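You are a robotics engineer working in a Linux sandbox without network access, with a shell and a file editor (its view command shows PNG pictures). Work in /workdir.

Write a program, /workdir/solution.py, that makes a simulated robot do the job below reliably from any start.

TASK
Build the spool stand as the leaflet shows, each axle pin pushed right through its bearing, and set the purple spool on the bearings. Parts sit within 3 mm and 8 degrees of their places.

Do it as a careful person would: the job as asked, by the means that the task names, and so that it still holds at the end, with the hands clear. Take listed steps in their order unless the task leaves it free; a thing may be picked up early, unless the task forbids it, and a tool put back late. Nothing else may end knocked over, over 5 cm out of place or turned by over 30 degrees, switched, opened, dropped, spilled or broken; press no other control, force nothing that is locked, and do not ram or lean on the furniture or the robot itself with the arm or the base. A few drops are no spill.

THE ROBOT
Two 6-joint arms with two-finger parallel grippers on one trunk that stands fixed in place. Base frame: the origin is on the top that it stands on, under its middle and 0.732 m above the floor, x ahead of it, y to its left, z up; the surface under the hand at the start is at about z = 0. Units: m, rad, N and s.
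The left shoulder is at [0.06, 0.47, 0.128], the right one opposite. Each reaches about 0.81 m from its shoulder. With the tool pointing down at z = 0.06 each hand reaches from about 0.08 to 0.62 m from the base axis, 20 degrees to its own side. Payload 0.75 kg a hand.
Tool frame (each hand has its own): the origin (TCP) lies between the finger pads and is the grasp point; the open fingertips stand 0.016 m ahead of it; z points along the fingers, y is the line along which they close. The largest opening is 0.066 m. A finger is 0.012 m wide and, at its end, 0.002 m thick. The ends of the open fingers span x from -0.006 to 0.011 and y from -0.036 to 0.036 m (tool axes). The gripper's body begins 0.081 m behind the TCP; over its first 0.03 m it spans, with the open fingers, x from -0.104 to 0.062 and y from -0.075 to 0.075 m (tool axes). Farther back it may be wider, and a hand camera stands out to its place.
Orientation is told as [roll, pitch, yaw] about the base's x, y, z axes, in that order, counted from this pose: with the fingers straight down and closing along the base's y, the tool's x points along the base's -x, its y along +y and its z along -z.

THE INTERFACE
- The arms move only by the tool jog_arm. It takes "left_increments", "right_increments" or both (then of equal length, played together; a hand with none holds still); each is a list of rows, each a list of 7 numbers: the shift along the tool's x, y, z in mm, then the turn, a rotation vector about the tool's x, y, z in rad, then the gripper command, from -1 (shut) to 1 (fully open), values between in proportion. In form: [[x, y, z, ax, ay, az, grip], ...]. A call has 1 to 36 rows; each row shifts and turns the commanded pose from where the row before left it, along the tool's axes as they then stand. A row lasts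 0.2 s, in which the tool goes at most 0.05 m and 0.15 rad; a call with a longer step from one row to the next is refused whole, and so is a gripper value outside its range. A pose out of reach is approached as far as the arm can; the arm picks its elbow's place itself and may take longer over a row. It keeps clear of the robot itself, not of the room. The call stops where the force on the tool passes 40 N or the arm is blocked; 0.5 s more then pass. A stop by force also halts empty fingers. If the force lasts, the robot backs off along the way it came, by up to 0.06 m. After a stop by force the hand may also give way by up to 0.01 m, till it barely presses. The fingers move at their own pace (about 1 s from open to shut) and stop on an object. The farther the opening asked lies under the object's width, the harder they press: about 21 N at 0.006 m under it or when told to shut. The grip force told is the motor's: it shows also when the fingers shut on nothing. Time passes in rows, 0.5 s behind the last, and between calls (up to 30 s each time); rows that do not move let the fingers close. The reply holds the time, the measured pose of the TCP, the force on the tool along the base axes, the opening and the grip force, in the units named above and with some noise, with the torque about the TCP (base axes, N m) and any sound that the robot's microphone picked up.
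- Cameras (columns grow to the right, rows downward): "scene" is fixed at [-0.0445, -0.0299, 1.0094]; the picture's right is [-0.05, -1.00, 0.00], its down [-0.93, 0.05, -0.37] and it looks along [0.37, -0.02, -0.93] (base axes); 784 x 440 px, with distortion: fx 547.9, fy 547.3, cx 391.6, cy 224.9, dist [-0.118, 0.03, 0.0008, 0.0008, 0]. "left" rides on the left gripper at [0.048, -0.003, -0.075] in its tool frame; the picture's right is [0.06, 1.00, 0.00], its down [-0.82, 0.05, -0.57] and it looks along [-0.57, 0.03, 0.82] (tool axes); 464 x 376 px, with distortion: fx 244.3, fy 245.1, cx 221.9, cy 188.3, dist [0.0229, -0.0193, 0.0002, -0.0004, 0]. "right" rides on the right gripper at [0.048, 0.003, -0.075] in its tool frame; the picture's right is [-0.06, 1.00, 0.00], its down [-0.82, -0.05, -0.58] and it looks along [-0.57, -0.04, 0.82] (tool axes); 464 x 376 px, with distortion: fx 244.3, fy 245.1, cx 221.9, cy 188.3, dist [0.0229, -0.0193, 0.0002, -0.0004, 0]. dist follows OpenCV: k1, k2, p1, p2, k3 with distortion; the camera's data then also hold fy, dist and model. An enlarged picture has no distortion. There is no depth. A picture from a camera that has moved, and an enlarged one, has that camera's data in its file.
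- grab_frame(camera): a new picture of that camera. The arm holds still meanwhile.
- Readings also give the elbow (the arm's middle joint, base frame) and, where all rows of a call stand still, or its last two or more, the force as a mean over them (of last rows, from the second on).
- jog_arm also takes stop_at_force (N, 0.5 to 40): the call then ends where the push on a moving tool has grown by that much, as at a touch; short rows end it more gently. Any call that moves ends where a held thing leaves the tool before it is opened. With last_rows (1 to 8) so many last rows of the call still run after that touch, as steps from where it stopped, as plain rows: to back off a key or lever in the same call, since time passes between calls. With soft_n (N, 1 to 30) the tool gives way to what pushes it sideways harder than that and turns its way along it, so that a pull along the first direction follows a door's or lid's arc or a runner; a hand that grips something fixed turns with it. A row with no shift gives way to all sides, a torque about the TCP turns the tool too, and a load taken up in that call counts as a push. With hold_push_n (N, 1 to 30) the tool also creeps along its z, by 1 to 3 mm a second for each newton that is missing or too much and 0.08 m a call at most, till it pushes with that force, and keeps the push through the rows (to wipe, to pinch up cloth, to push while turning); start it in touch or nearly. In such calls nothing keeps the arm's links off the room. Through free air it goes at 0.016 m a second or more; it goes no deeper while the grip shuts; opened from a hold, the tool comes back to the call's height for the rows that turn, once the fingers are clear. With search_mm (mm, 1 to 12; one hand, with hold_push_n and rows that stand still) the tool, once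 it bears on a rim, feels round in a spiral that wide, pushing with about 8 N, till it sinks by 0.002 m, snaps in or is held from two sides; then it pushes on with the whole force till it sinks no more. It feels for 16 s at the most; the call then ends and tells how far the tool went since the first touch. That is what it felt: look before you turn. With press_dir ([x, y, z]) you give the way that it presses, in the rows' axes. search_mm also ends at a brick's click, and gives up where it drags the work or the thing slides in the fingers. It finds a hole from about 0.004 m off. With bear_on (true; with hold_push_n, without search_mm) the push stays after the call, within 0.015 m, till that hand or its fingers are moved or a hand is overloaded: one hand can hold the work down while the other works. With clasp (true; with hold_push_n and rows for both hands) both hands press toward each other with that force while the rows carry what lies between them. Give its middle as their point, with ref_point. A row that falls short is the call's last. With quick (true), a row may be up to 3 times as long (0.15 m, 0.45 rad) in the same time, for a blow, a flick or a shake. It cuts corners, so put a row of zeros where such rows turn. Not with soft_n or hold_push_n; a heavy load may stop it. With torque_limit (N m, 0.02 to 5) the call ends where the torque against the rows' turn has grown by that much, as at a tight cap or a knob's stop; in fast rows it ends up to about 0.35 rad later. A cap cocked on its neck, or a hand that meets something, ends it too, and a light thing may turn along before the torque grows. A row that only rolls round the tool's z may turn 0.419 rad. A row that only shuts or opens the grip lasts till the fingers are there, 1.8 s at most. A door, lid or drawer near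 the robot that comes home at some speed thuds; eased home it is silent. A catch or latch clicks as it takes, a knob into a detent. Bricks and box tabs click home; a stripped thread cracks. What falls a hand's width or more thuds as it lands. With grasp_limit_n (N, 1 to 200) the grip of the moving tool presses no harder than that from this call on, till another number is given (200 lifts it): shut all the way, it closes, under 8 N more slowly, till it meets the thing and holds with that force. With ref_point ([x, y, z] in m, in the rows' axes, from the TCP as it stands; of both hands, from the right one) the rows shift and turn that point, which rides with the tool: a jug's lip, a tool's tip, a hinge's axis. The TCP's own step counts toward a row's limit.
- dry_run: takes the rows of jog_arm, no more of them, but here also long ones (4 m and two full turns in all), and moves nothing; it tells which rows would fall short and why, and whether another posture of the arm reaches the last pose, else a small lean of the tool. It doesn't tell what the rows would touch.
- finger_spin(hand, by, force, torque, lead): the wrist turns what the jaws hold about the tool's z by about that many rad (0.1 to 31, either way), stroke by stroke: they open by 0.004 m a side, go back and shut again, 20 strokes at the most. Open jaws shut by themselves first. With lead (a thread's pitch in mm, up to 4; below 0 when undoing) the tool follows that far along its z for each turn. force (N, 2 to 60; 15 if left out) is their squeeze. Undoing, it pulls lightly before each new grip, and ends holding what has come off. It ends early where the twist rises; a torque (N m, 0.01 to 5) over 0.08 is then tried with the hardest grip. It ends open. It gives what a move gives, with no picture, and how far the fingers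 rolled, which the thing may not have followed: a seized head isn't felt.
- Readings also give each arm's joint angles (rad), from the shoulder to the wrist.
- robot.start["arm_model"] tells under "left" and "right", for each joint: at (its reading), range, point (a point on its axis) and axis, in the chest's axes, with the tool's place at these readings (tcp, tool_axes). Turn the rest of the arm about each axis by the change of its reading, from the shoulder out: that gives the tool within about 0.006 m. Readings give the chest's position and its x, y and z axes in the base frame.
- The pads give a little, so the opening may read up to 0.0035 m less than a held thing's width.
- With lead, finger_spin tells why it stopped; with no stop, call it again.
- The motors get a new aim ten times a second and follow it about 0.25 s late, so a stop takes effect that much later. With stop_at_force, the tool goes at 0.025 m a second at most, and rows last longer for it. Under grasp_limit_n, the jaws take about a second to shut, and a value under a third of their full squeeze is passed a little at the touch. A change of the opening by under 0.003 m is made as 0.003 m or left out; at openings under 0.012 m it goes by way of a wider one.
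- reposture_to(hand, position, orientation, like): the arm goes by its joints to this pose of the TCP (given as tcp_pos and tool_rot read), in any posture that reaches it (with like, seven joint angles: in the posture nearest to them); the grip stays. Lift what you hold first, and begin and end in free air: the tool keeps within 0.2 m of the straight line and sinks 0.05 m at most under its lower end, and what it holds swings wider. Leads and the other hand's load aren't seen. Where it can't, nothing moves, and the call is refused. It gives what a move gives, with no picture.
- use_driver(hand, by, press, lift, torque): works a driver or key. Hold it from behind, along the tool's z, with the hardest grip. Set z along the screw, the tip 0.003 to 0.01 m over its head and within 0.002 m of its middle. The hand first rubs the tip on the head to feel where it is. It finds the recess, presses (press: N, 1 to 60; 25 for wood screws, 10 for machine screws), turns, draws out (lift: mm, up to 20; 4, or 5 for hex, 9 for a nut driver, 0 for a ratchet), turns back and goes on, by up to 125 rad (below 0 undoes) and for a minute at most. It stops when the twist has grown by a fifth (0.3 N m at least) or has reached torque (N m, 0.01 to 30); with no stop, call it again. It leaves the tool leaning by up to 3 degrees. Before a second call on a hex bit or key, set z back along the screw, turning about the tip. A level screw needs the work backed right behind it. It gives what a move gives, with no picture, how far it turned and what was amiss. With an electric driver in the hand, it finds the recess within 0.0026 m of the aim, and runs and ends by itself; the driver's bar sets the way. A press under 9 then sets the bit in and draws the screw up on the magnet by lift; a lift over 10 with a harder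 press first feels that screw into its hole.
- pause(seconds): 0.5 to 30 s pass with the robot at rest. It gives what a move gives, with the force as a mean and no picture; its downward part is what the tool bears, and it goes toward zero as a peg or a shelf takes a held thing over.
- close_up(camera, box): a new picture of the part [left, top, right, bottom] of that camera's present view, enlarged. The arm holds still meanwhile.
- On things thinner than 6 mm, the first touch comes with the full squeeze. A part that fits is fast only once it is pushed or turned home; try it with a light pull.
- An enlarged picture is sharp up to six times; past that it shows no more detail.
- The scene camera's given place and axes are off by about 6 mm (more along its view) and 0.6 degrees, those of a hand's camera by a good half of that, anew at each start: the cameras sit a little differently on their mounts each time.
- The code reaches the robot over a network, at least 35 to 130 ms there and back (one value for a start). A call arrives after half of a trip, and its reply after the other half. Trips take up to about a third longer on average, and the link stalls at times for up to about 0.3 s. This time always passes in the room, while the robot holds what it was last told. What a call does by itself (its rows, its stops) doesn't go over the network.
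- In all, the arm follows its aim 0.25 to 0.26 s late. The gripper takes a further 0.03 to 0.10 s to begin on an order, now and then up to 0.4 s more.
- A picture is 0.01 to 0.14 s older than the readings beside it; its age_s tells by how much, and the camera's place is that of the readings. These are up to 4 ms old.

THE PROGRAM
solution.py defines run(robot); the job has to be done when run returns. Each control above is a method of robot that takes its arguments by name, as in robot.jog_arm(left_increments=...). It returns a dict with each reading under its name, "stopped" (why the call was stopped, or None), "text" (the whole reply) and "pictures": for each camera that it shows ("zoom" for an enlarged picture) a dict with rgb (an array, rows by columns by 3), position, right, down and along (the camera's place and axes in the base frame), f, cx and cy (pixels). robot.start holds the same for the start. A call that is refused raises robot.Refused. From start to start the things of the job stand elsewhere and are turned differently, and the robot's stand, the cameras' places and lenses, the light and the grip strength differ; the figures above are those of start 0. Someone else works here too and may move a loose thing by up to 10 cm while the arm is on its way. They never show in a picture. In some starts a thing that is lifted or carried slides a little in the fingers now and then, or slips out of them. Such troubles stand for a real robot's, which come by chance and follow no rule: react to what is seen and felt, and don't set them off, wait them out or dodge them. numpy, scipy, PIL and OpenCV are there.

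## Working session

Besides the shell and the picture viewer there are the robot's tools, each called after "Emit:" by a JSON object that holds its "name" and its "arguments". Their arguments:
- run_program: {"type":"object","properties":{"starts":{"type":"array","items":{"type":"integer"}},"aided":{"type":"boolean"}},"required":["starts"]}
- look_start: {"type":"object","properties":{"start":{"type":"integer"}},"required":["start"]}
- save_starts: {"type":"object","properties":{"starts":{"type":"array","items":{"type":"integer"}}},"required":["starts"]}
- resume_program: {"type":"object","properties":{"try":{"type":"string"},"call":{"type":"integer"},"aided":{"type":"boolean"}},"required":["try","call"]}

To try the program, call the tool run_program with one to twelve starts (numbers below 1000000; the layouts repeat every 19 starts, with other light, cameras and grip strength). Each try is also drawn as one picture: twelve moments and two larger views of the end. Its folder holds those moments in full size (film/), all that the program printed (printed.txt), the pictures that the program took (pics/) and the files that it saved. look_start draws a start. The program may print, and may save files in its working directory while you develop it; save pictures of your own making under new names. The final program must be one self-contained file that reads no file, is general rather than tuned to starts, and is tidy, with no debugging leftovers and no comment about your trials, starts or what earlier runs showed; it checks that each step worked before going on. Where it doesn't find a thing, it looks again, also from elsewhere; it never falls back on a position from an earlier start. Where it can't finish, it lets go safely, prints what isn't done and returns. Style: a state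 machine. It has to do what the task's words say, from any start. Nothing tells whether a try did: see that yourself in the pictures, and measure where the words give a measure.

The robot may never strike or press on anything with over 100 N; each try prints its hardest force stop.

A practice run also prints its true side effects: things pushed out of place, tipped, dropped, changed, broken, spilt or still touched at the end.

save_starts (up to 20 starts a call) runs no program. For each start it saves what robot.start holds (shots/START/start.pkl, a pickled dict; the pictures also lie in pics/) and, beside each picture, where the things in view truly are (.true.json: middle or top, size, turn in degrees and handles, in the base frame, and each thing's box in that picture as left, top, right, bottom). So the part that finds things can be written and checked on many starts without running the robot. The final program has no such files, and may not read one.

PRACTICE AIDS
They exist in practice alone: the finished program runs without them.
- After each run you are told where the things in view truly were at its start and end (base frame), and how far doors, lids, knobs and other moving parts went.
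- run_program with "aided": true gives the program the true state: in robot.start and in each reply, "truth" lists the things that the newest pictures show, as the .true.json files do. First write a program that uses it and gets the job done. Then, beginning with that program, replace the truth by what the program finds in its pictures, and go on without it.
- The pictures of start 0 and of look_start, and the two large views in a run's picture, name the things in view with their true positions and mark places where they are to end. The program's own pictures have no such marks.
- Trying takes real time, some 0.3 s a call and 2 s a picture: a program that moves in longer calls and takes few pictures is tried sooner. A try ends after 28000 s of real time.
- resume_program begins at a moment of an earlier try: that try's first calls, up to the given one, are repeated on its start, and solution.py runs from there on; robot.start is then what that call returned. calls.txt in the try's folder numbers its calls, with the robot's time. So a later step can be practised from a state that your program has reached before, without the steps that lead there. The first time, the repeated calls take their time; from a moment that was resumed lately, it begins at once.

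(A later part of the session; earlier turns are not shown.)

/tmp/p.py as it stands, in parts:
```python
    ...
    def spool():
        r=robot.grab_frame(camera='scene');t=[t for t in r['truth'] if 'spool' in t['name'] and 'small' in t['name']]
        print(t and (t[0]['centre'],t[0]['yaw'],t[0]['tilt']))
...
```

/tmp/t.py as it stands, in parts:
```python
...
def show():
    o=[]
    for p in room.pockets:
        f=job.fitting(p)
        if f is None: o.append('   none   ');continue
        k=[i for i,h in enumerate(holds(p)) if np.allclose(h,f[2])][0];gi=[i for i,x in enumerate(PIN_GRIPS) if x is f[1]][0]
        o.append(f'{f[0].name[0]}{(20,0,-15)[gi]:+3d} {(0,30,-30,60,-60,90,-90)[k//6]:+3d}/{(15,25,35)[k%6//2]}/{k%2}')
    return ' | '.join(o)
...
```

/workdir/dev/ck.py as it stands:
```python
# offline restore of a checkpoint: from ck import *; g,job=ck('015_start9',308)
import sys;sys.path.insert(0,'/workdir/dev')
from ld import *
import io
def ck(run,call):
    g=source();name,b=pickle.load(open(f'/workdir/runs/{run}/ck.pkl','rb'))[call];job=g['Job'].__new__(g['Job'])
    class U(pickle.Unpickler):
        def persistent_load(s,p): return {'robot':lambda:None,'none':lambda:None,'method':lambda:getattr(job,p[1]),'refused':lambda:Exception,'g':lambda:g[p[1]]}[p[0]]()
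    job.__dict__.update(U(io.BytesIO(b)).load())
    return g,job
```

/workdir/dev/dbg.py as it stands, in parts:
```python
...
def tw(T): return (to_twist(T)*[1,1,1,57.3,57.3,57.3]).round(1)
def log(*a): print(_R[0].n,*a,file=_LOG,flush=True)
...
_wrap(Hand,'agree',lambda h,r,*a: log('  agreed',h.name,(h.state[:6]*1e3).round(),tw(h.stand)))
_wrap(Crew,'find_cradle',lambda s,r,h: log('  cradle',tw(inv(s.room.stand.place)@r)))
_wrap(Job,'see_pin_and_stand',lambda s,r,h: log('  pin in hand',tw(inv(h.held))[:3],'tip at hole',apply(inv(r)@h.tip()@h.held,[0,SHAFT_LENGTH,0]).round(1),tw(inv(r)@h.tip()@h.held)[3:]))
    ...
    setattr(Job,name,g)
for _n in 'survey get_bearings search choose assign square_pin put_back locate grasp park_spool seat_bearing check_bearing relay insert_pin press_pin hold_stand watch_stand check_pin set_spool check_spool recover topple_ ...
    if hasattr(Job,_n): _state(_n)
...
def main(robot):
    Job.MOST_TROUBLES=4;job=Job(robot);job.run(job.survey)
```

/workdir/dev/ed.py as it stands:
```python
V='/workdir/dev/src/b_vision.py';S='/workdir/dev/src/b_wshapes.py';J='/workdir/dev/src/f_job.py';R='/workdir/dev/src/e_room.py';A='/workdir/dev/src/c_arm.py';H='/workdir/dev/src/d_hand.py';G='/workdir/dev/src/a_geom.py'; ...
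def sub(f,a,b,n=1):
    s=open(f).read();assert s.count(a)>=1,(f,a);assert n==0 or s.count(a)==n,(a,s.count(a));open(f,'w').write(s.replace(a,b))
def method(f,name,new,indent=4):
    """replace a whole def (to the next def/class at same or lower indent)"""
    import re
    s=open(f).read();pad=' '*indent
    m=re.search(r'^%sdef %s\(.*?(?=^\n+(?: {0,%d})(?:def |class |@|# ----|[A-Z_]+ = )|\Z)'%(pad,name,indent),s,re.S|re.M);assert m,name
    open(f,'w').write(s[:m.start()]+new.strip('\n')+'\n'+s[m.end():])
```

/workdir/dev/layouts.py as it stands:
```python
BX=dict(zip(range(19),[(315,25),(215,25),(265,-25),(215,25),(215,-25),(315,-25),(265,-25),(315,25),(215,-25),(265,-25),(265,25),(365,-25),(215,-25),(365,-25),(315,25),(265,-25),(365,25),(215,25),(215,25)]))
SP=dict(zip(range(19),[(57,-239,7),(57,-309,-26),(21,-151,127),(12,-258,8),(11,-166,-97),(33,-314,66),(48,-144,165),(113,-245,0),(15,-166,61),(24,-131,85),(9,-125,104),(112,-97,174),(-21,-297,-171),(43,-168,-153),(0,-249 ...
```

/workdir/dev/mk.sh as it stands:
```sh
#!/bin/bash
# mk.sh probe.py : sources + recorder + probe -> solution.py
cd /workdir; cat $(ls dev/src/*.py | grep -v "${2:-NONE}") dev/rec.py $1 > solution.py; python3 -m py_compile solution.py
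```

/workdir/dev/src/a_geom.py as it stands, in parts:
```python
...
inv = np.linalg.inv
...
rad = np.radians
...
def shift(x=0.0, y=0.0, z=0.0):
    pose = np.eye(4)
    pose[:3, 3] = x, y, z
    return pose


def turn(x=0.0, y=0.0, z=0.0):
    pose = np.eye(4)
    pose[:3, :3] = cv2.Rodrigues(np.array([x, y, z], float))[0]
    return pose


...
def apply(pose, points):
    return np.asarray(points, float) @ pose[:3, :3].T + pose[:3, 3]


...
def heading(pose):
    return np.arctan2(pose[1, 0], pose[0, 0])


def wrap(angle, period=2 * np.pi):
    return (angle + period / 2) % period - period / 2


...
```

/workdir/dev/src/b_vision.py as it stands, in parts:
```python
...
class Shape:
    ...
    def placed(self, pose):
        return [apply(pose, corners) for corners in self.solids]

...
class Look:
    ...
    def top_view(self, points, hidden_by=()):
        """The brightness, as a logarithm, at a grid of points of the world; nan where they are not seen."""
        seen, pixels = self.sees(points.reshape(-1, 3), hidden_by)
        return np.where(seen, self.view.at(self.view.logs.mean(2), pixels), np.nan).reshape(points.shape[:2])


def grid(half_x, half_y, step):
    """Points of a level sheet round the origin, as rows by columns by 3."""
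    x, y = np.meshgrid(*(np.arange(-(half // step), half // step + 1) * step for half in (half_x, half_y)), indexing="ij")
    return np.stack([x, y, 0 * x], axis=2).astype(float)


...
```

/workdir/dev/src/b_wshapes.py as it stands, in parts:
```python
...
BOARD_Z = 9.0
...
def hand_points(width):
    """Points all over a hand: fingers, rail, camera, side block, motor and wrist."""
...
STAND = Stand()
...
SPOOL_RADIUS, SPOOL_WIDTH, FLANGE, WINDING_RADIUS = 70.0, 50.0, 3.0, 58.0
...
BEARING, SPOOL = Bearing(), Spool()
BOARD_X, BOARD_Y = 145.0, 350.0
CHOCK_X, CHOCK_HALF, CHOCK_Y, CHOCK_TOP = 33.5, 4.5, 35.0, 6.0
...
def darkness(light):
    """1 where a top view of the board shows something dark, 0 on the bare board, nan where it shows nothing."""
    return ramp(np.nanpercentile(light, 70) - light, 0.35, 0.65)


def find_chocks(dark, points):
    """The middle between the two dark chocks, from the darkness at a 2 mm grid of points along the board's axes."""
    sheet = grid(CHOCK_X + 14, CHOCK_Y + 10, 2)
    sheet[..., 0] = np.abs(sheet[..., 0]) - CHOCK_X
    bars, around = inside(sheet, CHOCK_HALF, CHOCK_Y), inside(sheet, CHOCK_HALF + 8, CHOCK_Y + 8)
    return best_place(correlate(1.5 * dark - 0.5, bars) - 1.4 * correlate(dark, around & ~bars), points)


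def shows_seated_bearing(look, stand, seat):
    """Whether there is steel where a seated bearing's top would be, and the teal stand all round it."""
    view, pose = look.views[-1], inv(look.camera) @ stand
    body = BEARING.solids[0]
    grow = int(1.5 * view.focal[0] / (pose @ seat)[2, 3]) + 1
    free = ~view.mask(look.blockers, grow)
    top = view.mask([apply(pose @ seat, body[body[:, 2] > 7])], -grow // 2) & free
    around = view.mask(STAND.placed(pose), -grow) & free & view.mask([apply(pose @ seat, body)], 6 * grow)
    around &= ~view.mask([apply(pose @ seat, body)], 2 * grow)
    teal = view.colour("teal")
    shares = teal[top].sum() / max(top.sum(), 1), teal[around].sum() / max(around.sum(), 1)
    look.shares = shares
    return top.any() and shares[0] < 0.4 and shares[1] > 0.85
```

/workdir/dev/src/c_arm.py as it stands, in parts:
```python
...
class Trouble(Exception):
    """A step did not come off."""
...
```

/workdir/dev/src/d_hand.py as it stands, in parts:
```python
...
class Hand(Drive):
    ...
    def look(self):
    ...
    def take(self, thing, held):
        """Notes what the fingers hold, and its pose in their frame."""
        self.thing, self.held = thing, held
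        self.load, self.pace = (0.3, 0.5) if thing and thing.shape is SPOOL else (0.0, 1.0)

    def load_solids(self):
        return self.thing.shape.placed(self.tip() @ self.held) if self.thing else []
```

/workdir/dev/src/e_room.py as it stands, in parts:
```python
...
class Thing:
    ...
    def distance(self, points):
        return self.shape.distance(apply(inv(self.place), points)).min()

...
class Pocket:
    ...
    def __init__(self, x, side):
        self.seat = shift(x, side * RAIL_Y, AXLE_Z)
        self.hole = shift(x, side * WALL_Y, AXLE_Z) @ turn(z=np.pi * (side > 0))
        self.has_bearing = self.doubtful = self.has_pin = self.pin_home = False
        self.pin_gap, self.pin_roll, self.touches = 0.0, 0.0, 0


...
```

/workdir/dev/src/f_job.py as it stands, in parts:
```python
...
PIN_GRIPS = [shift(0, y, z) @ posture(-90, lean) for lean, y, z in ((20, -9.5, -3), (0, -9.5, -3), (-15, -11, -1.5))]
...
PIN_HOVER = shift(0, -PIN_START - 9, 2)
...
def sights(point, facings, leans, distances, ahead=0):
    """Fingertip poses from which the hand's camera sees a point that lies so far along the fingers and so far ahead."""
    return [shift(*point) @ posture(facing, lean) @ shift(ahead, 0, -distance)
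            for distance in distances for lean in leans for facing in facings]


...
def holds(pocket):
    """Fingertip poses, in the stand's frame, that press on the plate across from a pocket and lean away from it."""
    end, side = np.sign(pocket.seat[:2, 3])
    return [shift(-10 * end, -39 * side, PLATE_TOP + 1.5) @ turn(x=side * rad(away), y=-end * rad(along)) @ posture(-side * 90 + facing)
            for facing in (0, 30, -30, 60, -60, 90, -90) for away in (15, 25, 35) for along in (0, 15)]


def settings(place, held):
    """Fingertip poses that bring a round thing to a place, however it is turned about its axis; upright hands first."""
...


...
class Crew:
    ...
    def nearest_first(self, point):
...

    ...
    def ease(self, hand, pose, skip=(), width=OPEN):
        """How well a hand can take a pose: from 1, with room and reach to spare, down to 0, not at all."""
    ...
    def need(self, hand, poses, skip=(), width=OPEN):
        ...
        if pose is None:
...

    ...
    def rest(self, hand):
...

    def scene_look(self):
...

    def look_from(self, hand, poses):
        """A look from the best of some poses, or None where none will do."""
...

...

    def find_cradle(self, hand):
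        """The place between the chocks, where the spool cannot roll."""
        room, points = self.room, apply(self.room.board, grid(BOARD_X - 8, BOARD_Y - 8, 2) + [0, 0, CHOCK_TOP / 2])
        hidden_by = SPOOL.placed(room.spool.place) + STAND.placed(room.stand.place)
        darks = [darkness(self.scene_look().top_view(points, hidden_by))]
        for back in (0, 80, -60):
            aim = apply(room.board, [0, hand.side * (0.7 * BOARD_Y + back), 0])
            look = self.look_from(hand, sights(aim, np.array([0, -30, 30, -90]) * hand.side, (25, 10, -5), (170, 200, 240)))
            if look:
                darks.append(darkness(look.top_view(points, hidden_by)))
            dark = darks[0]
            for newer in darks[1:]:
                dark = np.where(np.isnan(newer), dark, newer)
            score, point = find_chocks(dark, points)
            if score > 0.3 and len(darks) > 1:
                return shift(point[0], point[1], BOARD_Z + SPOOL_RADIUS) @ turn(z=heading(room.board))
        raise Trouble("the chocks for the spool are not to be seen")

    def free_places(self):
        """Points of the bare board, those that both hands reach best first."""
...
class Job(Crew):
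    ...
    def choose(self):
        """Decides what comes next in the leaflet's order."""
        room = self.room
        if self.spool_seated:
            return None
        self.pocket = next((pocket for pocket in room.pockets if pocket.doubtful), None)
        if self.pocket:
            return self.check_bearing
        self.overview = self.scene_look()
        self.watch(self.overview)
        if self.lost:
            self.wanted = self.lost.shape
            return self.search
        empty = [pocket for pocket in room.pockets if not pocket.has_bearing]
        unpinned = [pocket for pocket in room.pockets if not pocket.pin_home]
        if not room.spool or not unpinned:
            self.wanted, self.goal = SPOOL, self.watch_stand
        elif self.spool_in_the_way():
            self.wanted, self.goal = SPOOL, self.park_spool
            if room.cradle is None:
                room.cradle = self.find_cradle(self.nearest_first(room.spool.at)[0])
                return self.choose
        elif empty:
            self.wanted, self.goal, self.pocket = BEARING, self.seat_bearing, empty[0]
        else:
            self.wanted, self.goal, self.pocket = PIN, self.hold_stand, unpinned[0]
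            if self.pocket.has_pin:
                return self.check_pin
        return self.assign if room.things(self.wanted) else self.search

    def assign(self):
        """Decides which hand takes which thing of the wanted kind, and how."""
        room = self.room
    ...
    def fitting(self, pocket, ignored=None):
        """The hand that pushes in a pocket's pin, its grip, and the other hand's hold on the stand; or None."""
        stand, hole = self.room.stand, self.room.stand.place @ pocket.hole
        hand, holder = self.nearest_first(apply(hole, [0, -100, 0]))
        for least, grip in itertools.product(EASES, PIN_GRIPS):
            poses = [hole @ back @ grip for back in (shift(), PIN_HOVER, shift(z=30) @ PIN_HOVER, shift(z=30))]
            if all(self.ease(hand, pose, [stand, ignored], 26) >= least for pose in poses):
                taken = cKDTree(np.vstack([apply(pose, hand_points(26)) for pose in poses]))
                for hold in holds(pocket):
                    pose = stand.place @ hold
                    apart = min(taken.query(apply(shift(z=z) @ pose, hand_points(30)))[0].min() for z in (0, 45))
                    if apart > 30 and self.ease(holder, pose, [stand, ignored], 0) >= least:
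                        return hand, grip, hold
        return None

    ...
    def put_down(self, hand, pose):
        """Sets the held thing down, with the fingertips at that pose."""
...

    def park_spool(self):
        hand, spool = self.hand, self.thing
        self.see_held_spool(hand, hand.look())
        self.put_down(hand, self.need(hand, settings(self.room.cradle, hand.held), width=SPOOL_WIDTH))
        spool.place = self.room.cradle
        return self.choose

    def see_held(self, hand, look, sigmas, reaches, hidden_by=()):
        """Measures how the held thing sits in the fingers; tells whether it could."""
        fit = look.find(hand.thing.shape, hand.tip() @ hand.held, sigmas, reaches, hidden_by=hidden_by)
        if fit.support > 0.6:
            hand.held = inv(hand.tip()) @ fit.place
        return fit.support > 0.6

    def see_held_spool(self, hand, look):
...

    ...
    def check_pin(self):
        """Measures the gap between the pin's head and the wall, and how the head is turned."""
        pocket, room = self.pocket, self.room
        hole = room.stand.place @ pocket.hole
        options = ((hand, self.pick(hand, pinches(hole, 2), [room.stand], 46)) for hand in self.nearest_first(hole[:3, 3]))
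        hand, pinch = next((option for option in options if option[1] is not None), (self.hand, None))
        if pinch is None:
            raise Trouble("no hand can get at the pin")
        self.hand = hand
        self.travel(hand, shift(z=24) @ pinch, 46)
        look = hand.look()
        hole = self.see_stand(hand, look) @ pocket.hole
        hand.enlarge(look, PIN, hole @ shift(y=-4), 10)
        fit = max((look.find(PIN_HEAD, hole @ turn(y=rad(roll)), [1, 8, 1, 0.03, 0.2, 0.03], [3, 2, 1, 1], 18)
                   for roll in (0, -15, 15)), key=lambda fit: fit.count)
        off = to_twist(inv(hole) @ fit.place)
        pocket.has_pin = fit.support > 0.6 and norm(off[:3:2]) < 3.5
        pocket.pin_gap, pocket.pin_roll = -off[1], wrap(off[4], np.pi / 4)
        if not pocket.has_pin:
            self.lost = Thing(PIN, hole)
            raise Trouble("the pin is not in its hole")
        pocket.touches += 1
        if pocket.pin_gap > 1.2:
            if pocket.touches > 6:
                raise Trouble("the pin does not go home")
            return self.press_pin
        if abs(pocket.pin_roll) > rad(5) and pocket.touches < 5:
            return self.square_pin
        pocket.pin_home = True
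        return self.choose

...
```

```bash
cd /workdir; cat dev/src/b_vision.py; cat dev/layouts.py dev/rolls.py dev/pins.sh; ls runs | tail -12
```

```text
# ---------------------------------------------------------------- pictures

def ramp(x, low, high):
    return np.clip((x - low) / (high - low), 0, 1)


COLOURS = {
    "teal": lambda r, g, b: ramp(g - r, 0.16, 0.32) * ramp(b - g, 0.35, 0.2),
    "yellow": lambda r, g, b: ramp(g - b, 0.14, 0.4) * ramp(g - r, 0.2, 0.08) * ramp(g - r, -0.55, -0.4),
    "purple": lambda r, g, b: ramp(b - g, 0.25, 0.45) * ramp(r - g, -0.05, 0.1),
    "red": lambda r, g, b: ramp(r - g, 0.3, 0.6) * ramp(r - b, 0.15, 0.4),
    "dark": lambda r, g, b: 5.6 - (r + g + b) / 3,
}


class View:
    """A picture with its camera."""

    def __init__(self, picture):
        self.rgb = np.asarray(picture["rgb"])
        self.height, self.width = self.rgb.shape[:2]
        self.focal = np.array([picture["f"], picture.get("fy", picture["f"])])
        self.centre = np.array([picture["cx"], picture["cy"]])
        self.dist = np.array(picture.get("dist", np.zeros(5)), float)
        self.pose = pose_of([picture["right"], picture["down"], picture["along"]], np.array(picture["position"]) * 1e3)
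        self.tone = cv2.GaussianBlur(np.sqrt(self.rgb.astype(np.float32) + 4), (0, 0), 0.7)
        self.logs = np.log(cv2.GaussianBlur(self.rgb.astype(np.float32), (0, 0), 1.0) + 12)
        self.maps = {}

    def colour(self, name):
        """How much each pixel is of a colour, from 0 to 1."""
        if name not in self.maps:
            self.maps[name] = COLOURS[name](*np.moveaxis(self.logs, 2, 0)).astype(np.float32)
        return self.maps[name]

    def project(self, points):
        k1, k2, p1, p2 = self.dist[:4]
        x, y = (points[:, :2] / np.maximum(points[:, 2:], 3)).T
        r = np.minimum(x * x + y * y, 2)
        gain = 1 + k1 * r + k2 * r * r
        return np.c_[x * gain + 2 * p1 * x * y + p2 * (r + 2 * x * x),
                     y * gain + 2 * p2 * x * y + p1 * (r + 2 * y * y)] * self.focal + self.centre

    def rays(self, pixels):
        matrix = np.array([[self.focal[0], 0, self.centre[0]], [0, self.focal[1], self.centre[1]], [0, 0, 1]])
        flat = cv2.undistortPoints(np.array(pixels, float).reshape(-1, 1, 2), matrix, self.dist)[:, 0]
        return np.c_[flat, np.ones(len(flat))]

    def on_level(self, pixels, camera, z):
        """Where the rays of these pixels meet the level z, for a camera at that pose."""
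        rays = self.rays(pixels) @ camera[:3, :3].T
        return camera[:3, 3] + rays * ((z - camera[2, 3]) / np.minimum(rays[:, 2:], -1e-3))

    def shows(self, pixels, border=3):
        return np.all((pixels > border) & (pixels < np.array([self.width, self.height]) - 1 - border), axis=1)

    def mask(self, solids, grow=0):
        """The pixels covered by convex solids, each given by its corners in the camera's frame."""
        mask = np.zeros((self.height, self.width), np.uint8)
        for corners in solids:
            if corners[:, 2].max() > 3:
                pixels = np.clip(self.project(corners), -2e4, 2e4)
                cv2.fillConvexPoly(mask, cv2.convexHull(np.rint(pixels * 8).astype(np.int32)), 1, cv2.LINE_8, 3)
        if grow:
            size = 2 * abs(grow) + 1
            mask = (cv2.dilate if grow > 0 else cv2.erode)(mask, cv2.getStructuringElement(cv2.MORPH_ELLIPSE, (size, size)))
        return mask > 0

    def at(self, image, pixels):
        columns, rows = np.rint(pixels).astype(int).T
        return image[np.clip(rows, 0, self.height - 1), np.clip(columns, 0, self.width - 1)]

    def patches(self, colour, hidden, join):
        """A mask for each patch of a colour; bits that lie within join pixels of each other count as one."""
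        mask = (self.colour(colour) > 0.5) & ~hidden
        count, labels = cv2.connectedComponents(cv2.dilate(mask.astype(np.uint8), np.ones((join, join))))
        sizes = np.bincount(labels[mask], minlength=count)
        return [mask & (labels == i) for i in np.argsort(-sizes)[:40] if sizes[i] >= 12]

    def across(self, image, pixels, normals, reach):
        """The image's values along each normal, averaged a little along the edge."""
        line = pixels[:, None] + np.arange(-reach, reach + 1)[:, None] * normals[:, None]
        along = np.c_[-normals[:, 1], normals[:, 0]][:, None]
        return np.mean([cv2.remap(image, (line + k * along).astype(np.float32), None, cv2.INTER_LINEAR,
                                  borderMode=cv2.BORDER_REPLICATE) for k in (-2, -1, 0, 1, 2)], axis=0)

    def seek_edges(self, pixels, normals, outer, colour, reach):
        """Along each normal: how far off the likeliest edge is, and how clear it is."""
        tone = self.across(self.tone, pixels, normals, reach + 2)
        slope = norm(tone[:, 2:] - tone[:, :-2], axis=2)
        before, middle, after = slope[:, :-2], slope[:, 1:-1], slope[:, 2:]
        share = self.across(self.colour(colour), pixels, normals, reach + 3)
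        inside, outside = share[:, :-6], share[:, 6:]
        fitting = np.where(outer[:, None], ramp(inside - outside, 0.08, 0.4), ramp(np.maximum(inside, outside), 0.3, 0.6))
        offsets = np.arange(-reach, reach + 1)
        clear = fitting * ramp(middle, 0.12, 1.0) * (middle >= before) * (middle > after)
        score = clear * np.sqrt(middle) * np.exp(-(offsets / (0.8 * reach)) ** 2)
        best = (np.arange(len(pixels)), score.argmax(1))
        fine = 0.5 * (before[best] - after[best]) / np.minimum(before[best] - 2 * middle[best] + after[best], -1e-6)
        return offsets[best[1]] + np.clip(fine, -0.5, 0.5), clear[best]


class Camera:
    """One of the robot's cameras."""

    def __init__(self, robot, name):
        self.robot, self.name = robot, name
        self.first = View(robot.start["pictures"][name])

    def picture(self):
        return View(self.robot.grab_frame(camera=self.name)["pictures"][self.name])

    def enlarged(self, points, margin):
        """An enlarged picture of some points of the camera's frame, with a margin in mm round them."""
        pixels, size = self.first.project(points), np.array([self.first.width, self.first.height])
        room = margin * self.first.focal[0] / max(points[:, 2].mean(), 20)
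        low, high = np.maximum(pixels.min(0) - room, 0), np.minimum(pixels.max(0) + room, size)
        half = size / 2 * np.clip(((high - low) / size).max(), 1 / 6, 1)
        middle = np.clip((low + high) / 2, half, size - half)
        frame = np.rint(np.r_[middle - half, middle + half]).astype(int).tolist()
        return View(self.robot.close_up(camera=self.name, box=frame)["pictures"]["zoom"])


def middle_of(mask):
    moments = cv2.moments(mask.view(np.uint8), True)
    return np.array([moments["m10"], moments["m01"]]) / max(moments["m00"], 1)


def rim_of(view, corners, pose, spacing=4.0):
    """Points along a convex solid's outline: in its own frame, in the picture, and their outward normals there."""
    pixels = view.project(apply(pose, corners))
    first = cv2.convexHull(pixels.astype(np.float32), returnPoints=False)[:, 0]
    second = np.roll(first, -1)
    lengths = np.minimum(norm(pixels[second] - pixels[first], axis=1), 900)
    ends = np.cumsum(lengths)
    marks = np.arange(spacing / 2, ends[-1], spacing)
    side = np.searchsorted(ends, marks)
    part = ((ends[side] - marks) / lengths[side])[:, None]
    points = corners[first[side]] * part + corners[second[side]] * (1 - part)
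    way = unit(pixels[second[side]] - pixels[first[side]])
    return points, view.project(apply(pose, points)), np.c_[way[:, 1], -way[:, 0]]


class Shape:
    """A thing of one colour, made of convex solids; its outline is what the camera follows.

    rests are the poses in which it can lie on a level, and usable picks the outline's points that count.
    guises are the ways it may look: as it is, or with a part of it hidden in a fixture.
    """

    def __init__(self, colour, solids, rests=(), usable=None):
        self.colour, self.solids, self.rests, self.usable = colour, solids, rests, usable
        self.guises = [self]

    def placed(self, pose):
        return [apply(pose, corners) for corners in self.solids]

    def distance(self, points):
        """How far points of its own frame lie from the thing, taken as a cylinder."""
        corners = np.vstack(self.solids)
        radius = norm(corners[:, ::2], axis=1).max()
        return box_distance(np.c_[norm(points[:, ::2], axis=1), points[:, 1]],
                            [-radius, corners[:, 1].min()], [radius, corners[:, 1].max()])

    def parts(self, eye):
        """The solids that show the colour to that eye, and those of another colour that stand in front of them."""
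        return self.solids, []

    def region(self, view, pose):
        shown, covered = (view.mask([apply(pose, c) for c in solids]) for solids in self.parts(inv(pose)[:3, 3]))
        return shown & ~covered

    def outline(self, view, pose):
        """Points of the outline in the thing's frame, with outward normals in the picture."""
        solids, covers = self.parts(inv(pose)[:3, 3])
        placed, points, normals = [apply(pose, corners) for corners in solids + covers], [], []
        for i, corners in enumerate(solids + covers):
            own, pixels, out = rim_of(view, corners, pose)
            beside = view.at(view.mask(placed[:i] + placed[i + 1:]), pixels + 2 * out)
            keep, sign = (~beside, 1) if i < len(solids) else (beside, -1)
            points.append(own[keep])
            normals.append(sign * out[keep])
        points, normals = np.vstack(points), np.vstack(normals)
        keep = self.usable(points) if self.usable else np.ones(len(points), bool)
        return points[keep], normals[keep], np.ones(keep.sum(), bool)

    edges = outline


class Fit:
    """Where a thing is in a camera's frame, and how well the picture bears that out."""

    def __init__(self, pose, support=0.0, count=0, covariance=None):
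        self.pose, self.support, self.count, self.covariance = pose, support, count, covariance


def track(views, shape, pose, sigmas, reaches, blockers=(), expected=None):
    """Fits a shape's pose to the edges in pictures taken from one place.

    sigmas tell how far the pose may stray from the expected one, along and about the thing's own axes;
    reaches are the search widths of the rounds, in mm; blockers are solids that may hide the thing.
    """
    expected = pose if expected is None else expected
    blocked = [view.mask(blockers, 3 + int(view.focal[0] / 300)) for view in views]
    prior = 1 / np.r_[sigmas, 0.4]
    nudges = [from_twist(twist) for twist in np.diag([1e-2] * 3 + [1e-4] * 3)]
    swell, fit = 0.0, Fit(pose)
    for reach_mm in reaches:
        found = []
        for view, hidden in zip(views, blocked):
            points, normals, outer = (shape.outline if reach_mm > 2 else shape.edges)(view, pose)
            pixels = view.project(apply(pose, points))
            keep = view.shows(pixels) & ~view.at(hidden, pixels) & (apply(pose, points)[:, 2] > 20)
            if keep.sum() < 5:
                continue
            points, normals, outer, pixels = points[keep], normals[keep], outer[keep], pixels[keep]
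            scale = view.focal[0] / np.median(apply(pose, points)[:, 2])
            reach = int(np.clip(reach_mm * scale, 3, 60))
            offsets, clear = view.seek_edges(pixels, normals, outer, shape.colour, reach)
            edges = pixels + offsets[:, None] * normals
            clear = clear * view.shows(edges) * ~view.at(hidden, edges)
            found.append((view, points, normals, outer, edges, clear, max(0.45, reach / 8), max(1.2, 0.35 * scale)))
        if not found:
            return Fit(pose)

        def misses(trial):
            return np.concatenate([((f[0].project(apply(trial, f[1])) - f[4]) * f[2]).sum(1) for f in found])

        outer, clear = (np.concatenate([f[k] for f in found]) for k in (3, 5))
        noise, allowed = (np.concatenate([np.full(len(f[1]), f[k]) for f in found]) for k in (6, 7))
        for widening in (4, 2, 1):
            miss = misses(pose)
            jacobian = np.c_[np.transpose([misses(pose @ n) - miss for n in nudges]) / ([1e-2] * 3 + [1e-4] * 3), outer]
            miss = miss + swell * outer
            weight = clear / (1 + (miss / (noise * widening)) ** 2) / (3 * noise) ** 2
            information = (jacobian.T * weight) @ jacobian + np.diag(prior ** 2)
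            strayed = np.r_[to_twist(inv(expected) @ pose), swell]
            step = -np.linalg.solve(information, jacobian.T @ (weight * miss) + prior ** 2 * strayed)
            pose, swell = pose @ from_twist(step[:6]), swell + step[6]
        agrees = (np.abs(misses(pose) + swell * outer) < allowed) & (clear > 0.05)
        fit = Fit(pose, agrees[outer].mean() if outer.any() else 0.0, int(agrees.sum()), inv(information)[:6, :6])
    return fit


def slide(view, shape, pose, reach, blockers=()):
    """Shifts a pose across the line of sight, by up to reach, to where the shape covers its colour best."""
    pixels = int(min(reach * view.focal[0] / pose[2, 3], 200))
    small = max(1, pixels // 20)
    region = shape.region(view, pose)
    stencil = 2.0 * region - cv2.dilate(region.view(np.uint8), np.ones((5 + 4 * small,) * 2))
    evidence = (2 * view.colour(shape.colour) - 1) * ~view.mask(blockers, 2)
    stencil, evidence = (cv2.resize(a.astype(np.float32), None, fx=1 / small, fy=1 / small, interpolation=cv2.INTER_AREA)
                         for a in (stencil, evidence))
    score = cv2.matchTemplate(np.pad(evidence, pixels // small), stencil, cv2.TM_CCORR)
    moved = (np.array(cv2.minMaxLoc(score)[3]) - pixels // small) * small
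    return shift(*moved / view.focal * pose[2, 3]) @ pose



def resting(pose, across, up, tilt, spin):
    """Sigmas along and about a thing's own axes, from those along and about the level's."""
    share = pose[:3, :3].T ** 2
    return np.sqrt(np.r_[share @ np.square([across, across, up]), share @ np.square([tilt, tilt, spin])])


class Look:
    """Pictures from one place, with the camera's pose in the world and the solids that block its view."""

    def __init__(self, view, camera, blockers=()):
        self.view, self.views, self.camera, self.blockers = view, [view], camera, list(blockers)

    def blocked_by(self, solids):
        return self.blockers + [apply(inv(self.camera), corners) for corners in solids]

    def find(self, shape, place, sigmas, reaches, sweep=0, hidden_by=()):
        """Fits a shape that is expected at a place of the world, after a sweep over that many mm round it."""
        expected, blockers = inv(self.camera) @ place, self.blocked_by(hidden_by)
        first = slide(self.view, shape, expected, sweep, blockers) if sweep else expected
        fit = track(self.views, shape, first, sigmas, reaches, blockers, expected)
        fit.place = self.camera @ fit.pose
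        return fit

    def spot(self, shape, level, least=0.5, heights=(0,)):
        """The places of all things of a shape, the best match first.

        level gives the ground's height at a point, or None; a thing may rest at any of the heights above that.
        """
        view, hidden, found = self.view, self.view.mask(self.blockers, 3), []
        for patch in view.patches(shape.colour, hidden, 5):
            matches = [self.match(guise, shift(z=height) @ rest, patch, hidden, level, 1 - height / 200)
                       for guise in shape.guises for rest in guise.rests for height in heights]
            found.append(max(matches, key=lambda match: match[0]))
        return [place for overlap, place in sorted(found, key=lambda match: -match[0]) if overlap > least]

    def match(self, shape, rest, patch, hidden, level, likelihood):
        """Lays a shape, resting in a given way, over a patch; tells how well the two overlap, and where it is then."""
        view, middle = self.view, middle_of(patch)
        ground = level(view.on_level([middle], self.camera, rest[2, 3])[0])
        if ground is None:
            return 0.0, None
        height = ground + rest[2, 3]
        aim = view.on_level([middle], self.camera, height)[0]
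        place = shift(aim[0], aim[1], ground) @ rest
        for _ in range(3):
            region = shape.region(view, inv(self.camera) @ place) & ~hidden
            if not 0.2 < np.count_nonzero(region) / np.count_nonzero(patch) < 5:
                return 0.0, None
            place = shift(*aim - view.on_level([middle_of(region)], self.camera, height)[0]) @ place
        in_sight = view.shows(view.project(apply(inv(self.camera), place[None, :3, 3])))[0]
        return likelihood * in_sight * np.count_nonzero(region & patch) / np.count_nonzero(region | patch), place

    def sees(self, points, hidden_by=(), border=3):
        """Which of some points of the world the first picture shows, and their pixels."""
        points = apply(inv(self.camera), points)
        pixels = self.view.project(points)
        seen = self.view.shows(pixels, border) & (points[:, 2] > 0.7 * norm(points[:, :2], axis=1))
        return seen & ~self.view.at(self.view.mask(self.blocked_by(hidden_by), 4), pixels), pixels

    def closer(self, camera, point, margin):
        """An enlarged look at a point of the world and so many mm round it."""
        return Look(camera.enlarged(apply(inv(self.camera), [point]), margin), self.camera, self.blockers)

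    def tiles(self, camera, points):
        """Enlarged looks that between them show those of the points that are in sight, the first points first."""
        points = points[self.sees(points)[0]]
        while len(points):
            tile = self.closer(camera, points[0], 80)
            yield tile
            points = points[1:][~tile.sees(points[1:], border=15)[0]]

    def top_view(self, points, hidden_by=()):
        """The brightness, as a logarithm, at a grid of points of the world; nan where they are not seen."""
        seen, pixels = self.sees(points.reshape(-1, 3), hidden_by)
        return np.where(seen, self.view.at(self.view.logs.mean(2), pixels), np.nan).reshape(points.shape[:2])


def grid(half_x, half_y, step):
    """Points of a level sheet round the origin, as rows by columns by 3."""
    x, y = np.meshgrid(*(np.arange(-(half // step), half // step + 1) * step for half in (half_x, half_y)), indexing="ij")
    return np.stack([x, y, 0 * x], axis=2).astype(float)


def inside(points, half_x, half_y):
    return (np.abs(points[..., 0]) <= half_x) & (np.abs(points[..., 1]) <= half_y)


def correlate(evidence, stencil):
    """At each point of a grid, the evidence under a stencil as a share of the stencil's positive weight."""
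    stencil = stencil.astype(np.float32) / stencil[stencil > 0].sum()
    return cv2.filter2D(np.nan_to_num(evidence).astype(np.float32), -1, stencil.astype(np.float32), borderType=cv2.BORDER_CONSTANT)


def best_place(score, points):
    """The best score on a grid of points, and that point."""
    return score.max(), points.reshape(-1, 3)[score.argmax()]
BX=dict(zip(range(19),[(315,25),(215,25),(265,-25),(215,25),(215,-25),(315,-25),(265,-25),(315,25),(215,-25),(265,-25),(265,25),(365,-25),(215,-25),(365,-25),(315,25),(265,-25),(365,25),(215,25),(215,25)]))
SP=dict(zip(range(19),[(57,-239,7),(57,-309,-26),(21,-151,127),(12,-258,8),(11,-166,-97),(33,-314,66),(48,-144,165),(113,-245,0),(15,-166,61),(24,-131,85),(9,-125,104),(112,-97,174),(-21,-297,-171),(43,-168,-153),(0,-249,-14),(1,-206,-21),(13,-267,-161),(55,-165,-14),(105,-264,-83)]))
def rolls(job):
    room=job.room
    for p in room.pockets:
        hole=room.stand.place@p.hole;hand=job.nearest_first(apply(hole,[0,-100,0]))[0]
        look=job.look_from(hand,sights(apply(hole,[0,-7,0]),np.degrees(heading(hole))+90+np.array([0,30,-30,50,-50]),(-25,-35),(40,60,80)))
        if not look: print('nolook');continue
        hole=job.see_stand(hand,look,SPOOL.placed(room.spool.place))@p.hole;hand.enlarge(look,PIN,hole,10)
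        fit=max((look.find(PIN_HEAD,hole@turn(y=rad(r)),[1,8,1,.03,.2,.03],[3,2,1,1],8) for r in(0,-15,15)),key=lambda f:f.count)
        print('was',round(np.degrees(p.pin_roll),1),'now',tw(inv(hole)@fit.place),round(fit.support,2))
    for h in job.hands: job.rest(h)
#!/bin/bash
# pin-related summary of a run
grep "HOLD_ST\|bear \[\|tip at\|find head\|!!\|SQUARE\|PRESS\|  go .* w 1[34]\|INSERT" /workdir/runs/$1*/trace.txt | awk '/find head/{if($1==l)next; l=$1} {print}' | sed 's/  */ /g; s/\[ /[/g; s/\. /  /g;s/  */ /g; s/ at \[[^]]*\] moved//; s/pin in hand//' | cut -c1-${2:-120}
016_start5
016_start9
017_start0
017_start9
018_start0
018_start9
019_start9
020_start0
021_start0
022_start0
022_start11
023_start0
```

```bash
cd /workdir/dev; export OMP_NUM_THREADS=1; cp -r src src_023; cat > /tmp/e.py <<'X'
import sys;sys.path.insert(0,'/workdir/dev')
from ed import *
method(J,'square_pin','')
sub(J,'''        if abs(pocket.pin_roll) > rad(5) and pocket.touches < 5:
            return self.square_pin
''','')
sub(J,'pocket.pin_gap, pocket.pin_roll = -off[1], wrap(off[4], np.pi / 4)','pocket.pin_gap = -off[1]')
sub(J,'''"""Measures the gap between the pin's head and the wall, and how the head is turned."""''','''"""Measures the gap between the pin's head and the wall."""''')
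sub(R,'self.pin_gap, self.pin_roll, self.touches = 0.0, 0.0, 0','self.pin_gap, self.touches = 0.0, 0')
sub(S,'    look.shares = shares\n','    look.shares = shares\n')
X
python3 /tmp/e.py; grep -n -B3 -A3 "def watch_stand" src/f_job.py; grep -n "apart" src_018/f_job.py
cat > t_plan2.py <<'X'
from ck import *
from layouts import *
import time
g,job=ck('022_start0',420);globals().update({k:v for k,v in g.items() if k[0]!='_'})
room=job.room;room.loose=[];room.helper=job.helper=None
for h in job.hands: h.take(None,None)
for i in (0,15,17,14,3):
    bx,by=BX[i];sx,sy,a=SP[i];t=time.time()
    room.stand.place=shift(bx,by,9);room.board=shift(bx+10,by,9);room.spool.place=shift(bx+sx,by+sy,79)@turn(z=rad(a-90));room.cradle=None
    stand=room.stand
    for p in room.pockets: p.has_pin=p.pin_home=False
    for p in room.pockets[:2]:
        hole=stand.place@p.hole;hand,holder=job.nearest_first(apply(hole,[0,-100,0]))
        for k,grip in enumerate(PIN_GRIPS):
            poses=[hole@back@grip for back in (shift(),PIN_HOVER,shift(z=30)@PIN_HOVER,shift(z=30))]
            e=[round(job.ease(hand,q,[stand],26),2) for q in poses];e2=[round(job.ease(hand,q,[stand,room.spool],26),2) for q in poses]
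            taken=cKDTree(np.vstack([apply(q,hand_points(26)) for q in poses]))
            ap=max(min(taken.query(apply(shift(z=z)@stand.place@h,hand_points(30)))[0].min() for z in(0,45)) for h in holds(p) if job.ease(holder,stand.place@h,[stand],0)>0)
            print(i,p.seat[0,3],k,e,e2,'spool d',[round(room.spool.distance(apply(q,hand_points(26)))) for q in poses],'apart',round(ap))
X
python3 t_plan2.py
```

```text
706-
707-
708-
709:    def watch_stand(self):
710-        """The spool hides the stand from the hand that carries it, so the other hand comes to watch from the side."""
711-        hand, watcher, room = self.hand, self.other(self.hand), self.room
712-        self.see_held_spool(hand, hand.look())
0 36.0 0 [0.0, 0.0, 0.0, 0.0] [np.float64(1.0), np.float64(1.0), np.float64(1.0), np.float64(1.0)] spool d [-20, -24, -23, -11] apart 73
0 36.0 1 [np.float64(1.0), 0.0, np.float64(1.0), np.float64(1.0)] [np.float64(1.0), np.float64(1.0), np.float64(1.0), np.float64(1.0)] spool d [23, 2, 26, 42] apart 47
0 36.0 2 [np.float64(0.37), np.float64(1.0), np.float64(0.87), np.float64(0.11)] [np.float64(0.37), np.float64(1.0), np.float64(0.87), np.float64(0.11)] spool d [64, 44, 67, 84] apart 26
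0 -36.0 0 [np.float64(1.0), np.float64(1.0), np.float64(1.0), np.float64(1.0)] [np.float64(1.0), np.float64(1.0), np.float64(1.0), np.float64(1.0)] spool d [39, 39, 41, 40] apart 73
0 -36.0 1 [np.float64(1.0), np.float64(1.0), np.float64(1.0), np.float64(1.0)] [np.float64(1.0), np.float64(1.0), np.float64(1.0), np.float64(1.0)] spool d [48, 41, 51, 61] apart 47
0 -36.0 2 [np.float64(1.0), np.float64(1.0), np.float64(1.0), np.float64(1.0)] [np.float64(1.0), np.float64(1.0), np.float64(1.0), np.float64(1.0)] spool d [78, 62, 81, 96] apart 26
15 36.0 0 [0.0, 0.0, 0.0, 0.0] [np.float64(1.0), np.float64(1.0), np.float64(1.0), np.float64(1.0)] spool d [-23, -24, -18, -18] apart 73
15 36.0 1 [0.0, 0.0, np.float64(1.0), np.float64(1.0)] [np.float64(1.0), np.float64(1.0), np.float64(1.0), np.float64(1.0)] spool d [-1, -13, 15, 24] apart 47
15 36.0 2 [np.float64(1.0), np.float64(1.0), np.float64(1.0), np.float64(1.0)] [np.float64(1.0), np.float64(1.0), np.float64(1.0), np.float64(1.0)] spool d [40, 25, 52, 63] apart 26
15 -36.0 0 [0.0, 0.0, 0.0, 0.0] [np.float64(1.0), np.float64(1.0), np.float64(1.0), np.float64(1.0)] spool d [-10, -18, -16, -8] apart 73
15 -36.0 1 [np.float64(0.51), 0.0, np.float64(1.0), np.float64(1.0)] [np.float64(1.0), np.float64(1.0), np.float64(1.0), np.float64(1.0)] spool d [6, -4, 13, 20] apart 47
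15 -36.0 2 [np.float64(0.97), np.float64(1.0), np.float64(1.0), np.float64(0.99)] [np.float64(0.97), np.float64(1.0), np.float64(1.0), np.float64(0.99)] spool d [37, 21, 48, 60] apart 26
17 36.0 0 [0.0, 0.0, 0.0, 0.0] [np.float64(1.0), np.float64(1.0), np.float64(1.0), np.float64(1.0)] spool d [-25, -24, -18, -25] apart 73
17 36.0 1 [0.0, 0.0, np.float64(0.35), np.float64(1.0)] [np.float64(1.0), np.float64(1.0), np.float64(1.0), np.float64(1.0)] spool d [-19, -17, 5, 11] apart 47
17 36.0 2 [np.float64(1.0), np.float64(0.9), np.float64(1.0), np.float64(1.0)] [np.float64(1.0), np.float64(1.0), np.float64(1.0), np.float64(1.0)] spool d [15, 9, 14, 42] apart 26
17 -36.0 0 [np.float64(0.67), 0.0, 0.0, np.float64(1.0)] [np.float64(1.0), np.float64(1.0), np.float64(1.0), np.float64(1.0)] spool d [7, -1, 1, 17] apart 73
17 -36.0 1 [np.float64(0.83), np.float64(0.86), np.float64(0.86), np.float64(0.83)] [np.float64(0.83), np.float64(0.86), np.float64(0.86), np.float64(0.83)] spool d [35, 10, 25, 45] apart 47
17 -36.0 2 [np.float64(0.75), np.float64(0.77), np.float64(0.78), np.float64(0.76)] [np.float64(0.75), np.float64(0.77), np.float64(0.78), np.float64(0.76)] spool d [52, 30, 43, 61] apart 26
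14 36.0 0 [0.0, 0.0, 0.0, 0.0] [np.float64(1.0), np.float64(1.0), np.float64(1.0), np.float64(1.0)] spool d [-11, -21, -18, -1] apart 73
14 36.0 1 [np.float64(1.0), np.float64(1.0), np.float64(1.0), np.float64(1.0)] [np.float64(1.0), np.float64(1.0), np.float64(1.0), np.float64(1.0)] spool d [33, 11, 33, 50] apart 47
14 36.0 2 [np.float64(0.37), np.float64(1.0), np.float64(0.87), np.float64(0.11)] [np.float64(0.37), np.float64(1.0), np.float64(0.87), np.float64(0.11)] spool d [73, 52, 74, 91] apart 26
14 -36.0 0 [0.0, 0.0, 0.0, np.float64(0.08)] [np.float64(1.0), np.float64(1.0), np.float64(1.0), np.float64(1.0)] spool d [0, -7, -5, 3] apart 73
14 -36.0 1 [np.float64(1.0), np.float64(0.59), np.float64(1.0), np.float64(1.0)] [np.float64(1.0), np.float64(1.0), np.float64(1.0), np.float64(1.0)] spool d [28, 7, 29, 46] apart 47
14 -36.0 2 [np.float64(1.0), np.float64(1.0), np.float64(1.0), np.float64(1.0)] [np.float64(1.0), np.float64(1.0), np.float64(1.0), np.float64(1.0)] spool d [69, 48, 70, 88] apart 26
3 36.0 0 [0.0, 0.0, 0.0, np.float64(0.35)] [np.float64(1.0), np.float64(1.0), np.float64(1.0), np.float64(1.0)] spool d [-6, -18, -17, 5] apart 73
3 36.0 1 [np.float64(1.0), np.float64(1.0), np.float64(1.0), np.float64(1.0)] [np.float64(1.0), np.float64(1.0), np.float64(1.0), np.float64(1.0)] spool d [38, 16, 36, 54] apart 47
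3 36.0 2 [np.float64(1.0), np.float64(1.0), np.float64(1.0), np.float64(1.0)] [np.float64(1.0), np.float64(1.0), np.float64(1.0), np.float64(1.0)] spool d [78, 56, 77, 96] apart 26
3 -36.0 0 [0.0, 0.0, 0.0, np.float64(0.82)] [np.float64(1.0), np.float64(1.0), np.float64(1.0), np.float64(1.0)] spool d [-2, -6, -4, 9] apart 73
3 -36.0 1 [np.float64(0.83), np.float64(0.86), np.float64(0.86), np.float64(0.83)] [np.float64(0.83), np.float64(0.86), np.float64(0.86), np.float64(0.83)] spool d [42, 19, 39, 59] apart 47
3 -36.0 2 [np.float64(0.75), np.float64(0.77), np.float64(0.78), np.float64(0.76)] [np.float64(0.75), np.float64(0.77), np.float64(0.78), np.float64(0.76)] spool d [82, 60, 81, 100] apart 26
```

```bash
cd /workdir/dev; export OMP_NUM_THREADS=1; cat > /tmp/e.py <<'X'
import sys;sys.path.insert(0,'/workdir/dev')
from ed import *
sub(J,'''        return self.check_pin



    def watch_stand''','''        return self.check_pin

    def watch_stand''')
sub(J,'apart > 30','apart > 24')
method(J,'find_cradle','''
    def find_cradle(self, hand):
        """The place between the chocks, where the spool cannot roll; None where they do not show."""
        room, points = self.room, apply(self.room.board, grid(BOARD_X - 8, BOARD_Y - 8, 2) + [0, 0, CHOCK_TOP / 2])
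        self.rest(hand)
        hidden_by = STAND.placed(room.stand.place) + (hand.load_solids() or SPOOL.placed(room.spool.place))
        dark = darkness(self.scene_look().top_view(points, hidden_by))
        for back in (0, 80, -60):
            aim = apply(room.board, [0, hand.side * (0.7 * BOARD_Y + back), 0])
            poses = sights(aim, np.array([0, -30, 30, -90]) * hand.side, (25, 10, -5), (170, 200, 240))
            look = None if hand.thing else self.look_from(hand, poses)
            if look:
                newer = darkness(look.top_view(points, hidden_by))
                dark = np.where(np.isnan(newer), dark, newer)
            score, point = find_chocks(dark, points)
            if score > 0.3 and (look or hand.thing):
                return shift(point[0], point[1], BOARD_Z + SPOOL_RADIUS) @ turn(z=heading(room.board))
        return None
''')
sub(J,'''                room.cradle = self.find_cradle(self.nearest_first(room.spool.at)[0])
                return self.choose
''','''                room.cradle = self.find_cradle(self.nearest_first(room.spool.at)[0])
''')
method(J,'park_spool','''
    def park_spool(self):
        """Sets the held spool between the chocks, out of the hands' way; till now it may have hidden them."""
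        hand, room = self.hand, self.room
        if room.cradle is None:
            room.cradle = self.find_cradle(hand)
        if room.cradle is None:
            raise Trouble("the chocks for the spool are not to be seen")
        self.see_held_spool(hand, hand.look())
        self.put_down(hand, self.need(hand, settings(room.cradle, hand.held), width=SPOOL_WIDTH))
        room.spool.place = room.cradle
        return self.choose
''')
sub(D,"log('  cradle',tw(inv(s.room.stand.place)@r))","log('  cradle',r is not None and tw(inv(s.room.stand.place)@r))")
sub(D,"Job.MOST_TROUBLES=4","Job.MOST_TROUBLES=6")
X
python3 /tmp/e.py; python3 t_plan.py; cd ..; dev/mk.sh dev/dbg.py
```

```text
0 315 25 False ['r2h23 e0.4', 'r0h0 e1.0', 'l0h0 e1.0', 'l0h14 e1.0'] 0.8
1 215 25 False ['r0h0 e1.0', 'r0h0 e1.0', 'l0h0 e1.0', 'l0h0 e1.0'] 0.4
2 265 -25 True ['r1h2 e1.0', 'r1h1 e1.0', 'l0h0 e1.0', 'l0h0 e1.0'] 0.2
3 215 25 False ['r1h2 e1.0', 'r1h1 e0.8', 'l0h7 e1.0', 'l0h6 e1.0'] 0.5
4 215 -25 True ['r1h2 e1.0', 'r1h1 e0.9', 'l0h0 e1.0', 'l0h0 e1.0'] 2.2
5 315 -25 False ['r0h0 e1.0', 'r0h0 e1.0', 'l0h0 e1.0', 'l0h0 e1.0'] 0.4
6 265 -25 True ['r1h2 e1.0', 'r1h1 e1.0', 'l0h0 e1.0', 'l0h0 e1.0'] 0.3
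7 315 25 False ['r0h0 e1.0', 'r0h0 e1.0', 'l0h0 e1.0', 'l0h0 e1.0'] 0.3
8 215 -25 True ['r1h2 e1.0', 'r1h1 e0.9', 'l0h0 e1.0', 'l0h0 e1.0'] 0.1
9 265 -25 True ['r1h2 e1.0', 'r1h1 e1.0', 'l0h0 e1.0', 'l0h0 e1.0'] 0.1
10 265 25 True ['r1h2 e1.0', 'r1h1 e1.0', 'l0h0 e1.0', 'l0h0 e1.0'] 0.2
11 365 -25 True ['r1h1 e1.0', 'r1h1 e1.0', 'l0h0 e1.0', 'l0h0 e1.0'] 0.1
12 215 -25 False ['r0h0 e1.0', 'r1h1 e0.9', 'l0h0 e1.0', 'l0h0 e1.0'] 0.4
13 365 -25 True ['r1h1 e1.0', 'r1h1 e1.0', 'l0h0 e1.0', 'l0h0 e1.0'] 0.2
14 315 25 False ['r1h2 e1.0', 'r2h29 e1.0', 'l0h16 e1.0', 'l0h6 e1.0'] 1.0
15 265 -25 False ['r2h23 e1.0', 'r2h29 e1.0', 'l0h13 e1.0', 'l0h7 e1.0'] 1.8
16 365 25 False ['r1h1 e0.8', 'r1h1 e1.0', 'l0h1 e1.0', 'l0h0 e1.0'] 0.4
17 215 25 True ['r1h2 e1.0', 'r1h1 e0.8', 'l0h0 e1.0', 'l0h0 e1.0'] 0.2
18 215 25 False ['r0h0 e1.0', 'r0h0 e1.0', 'l0h0 e1.0', 'l0h0 e1.0'] 0.4
```

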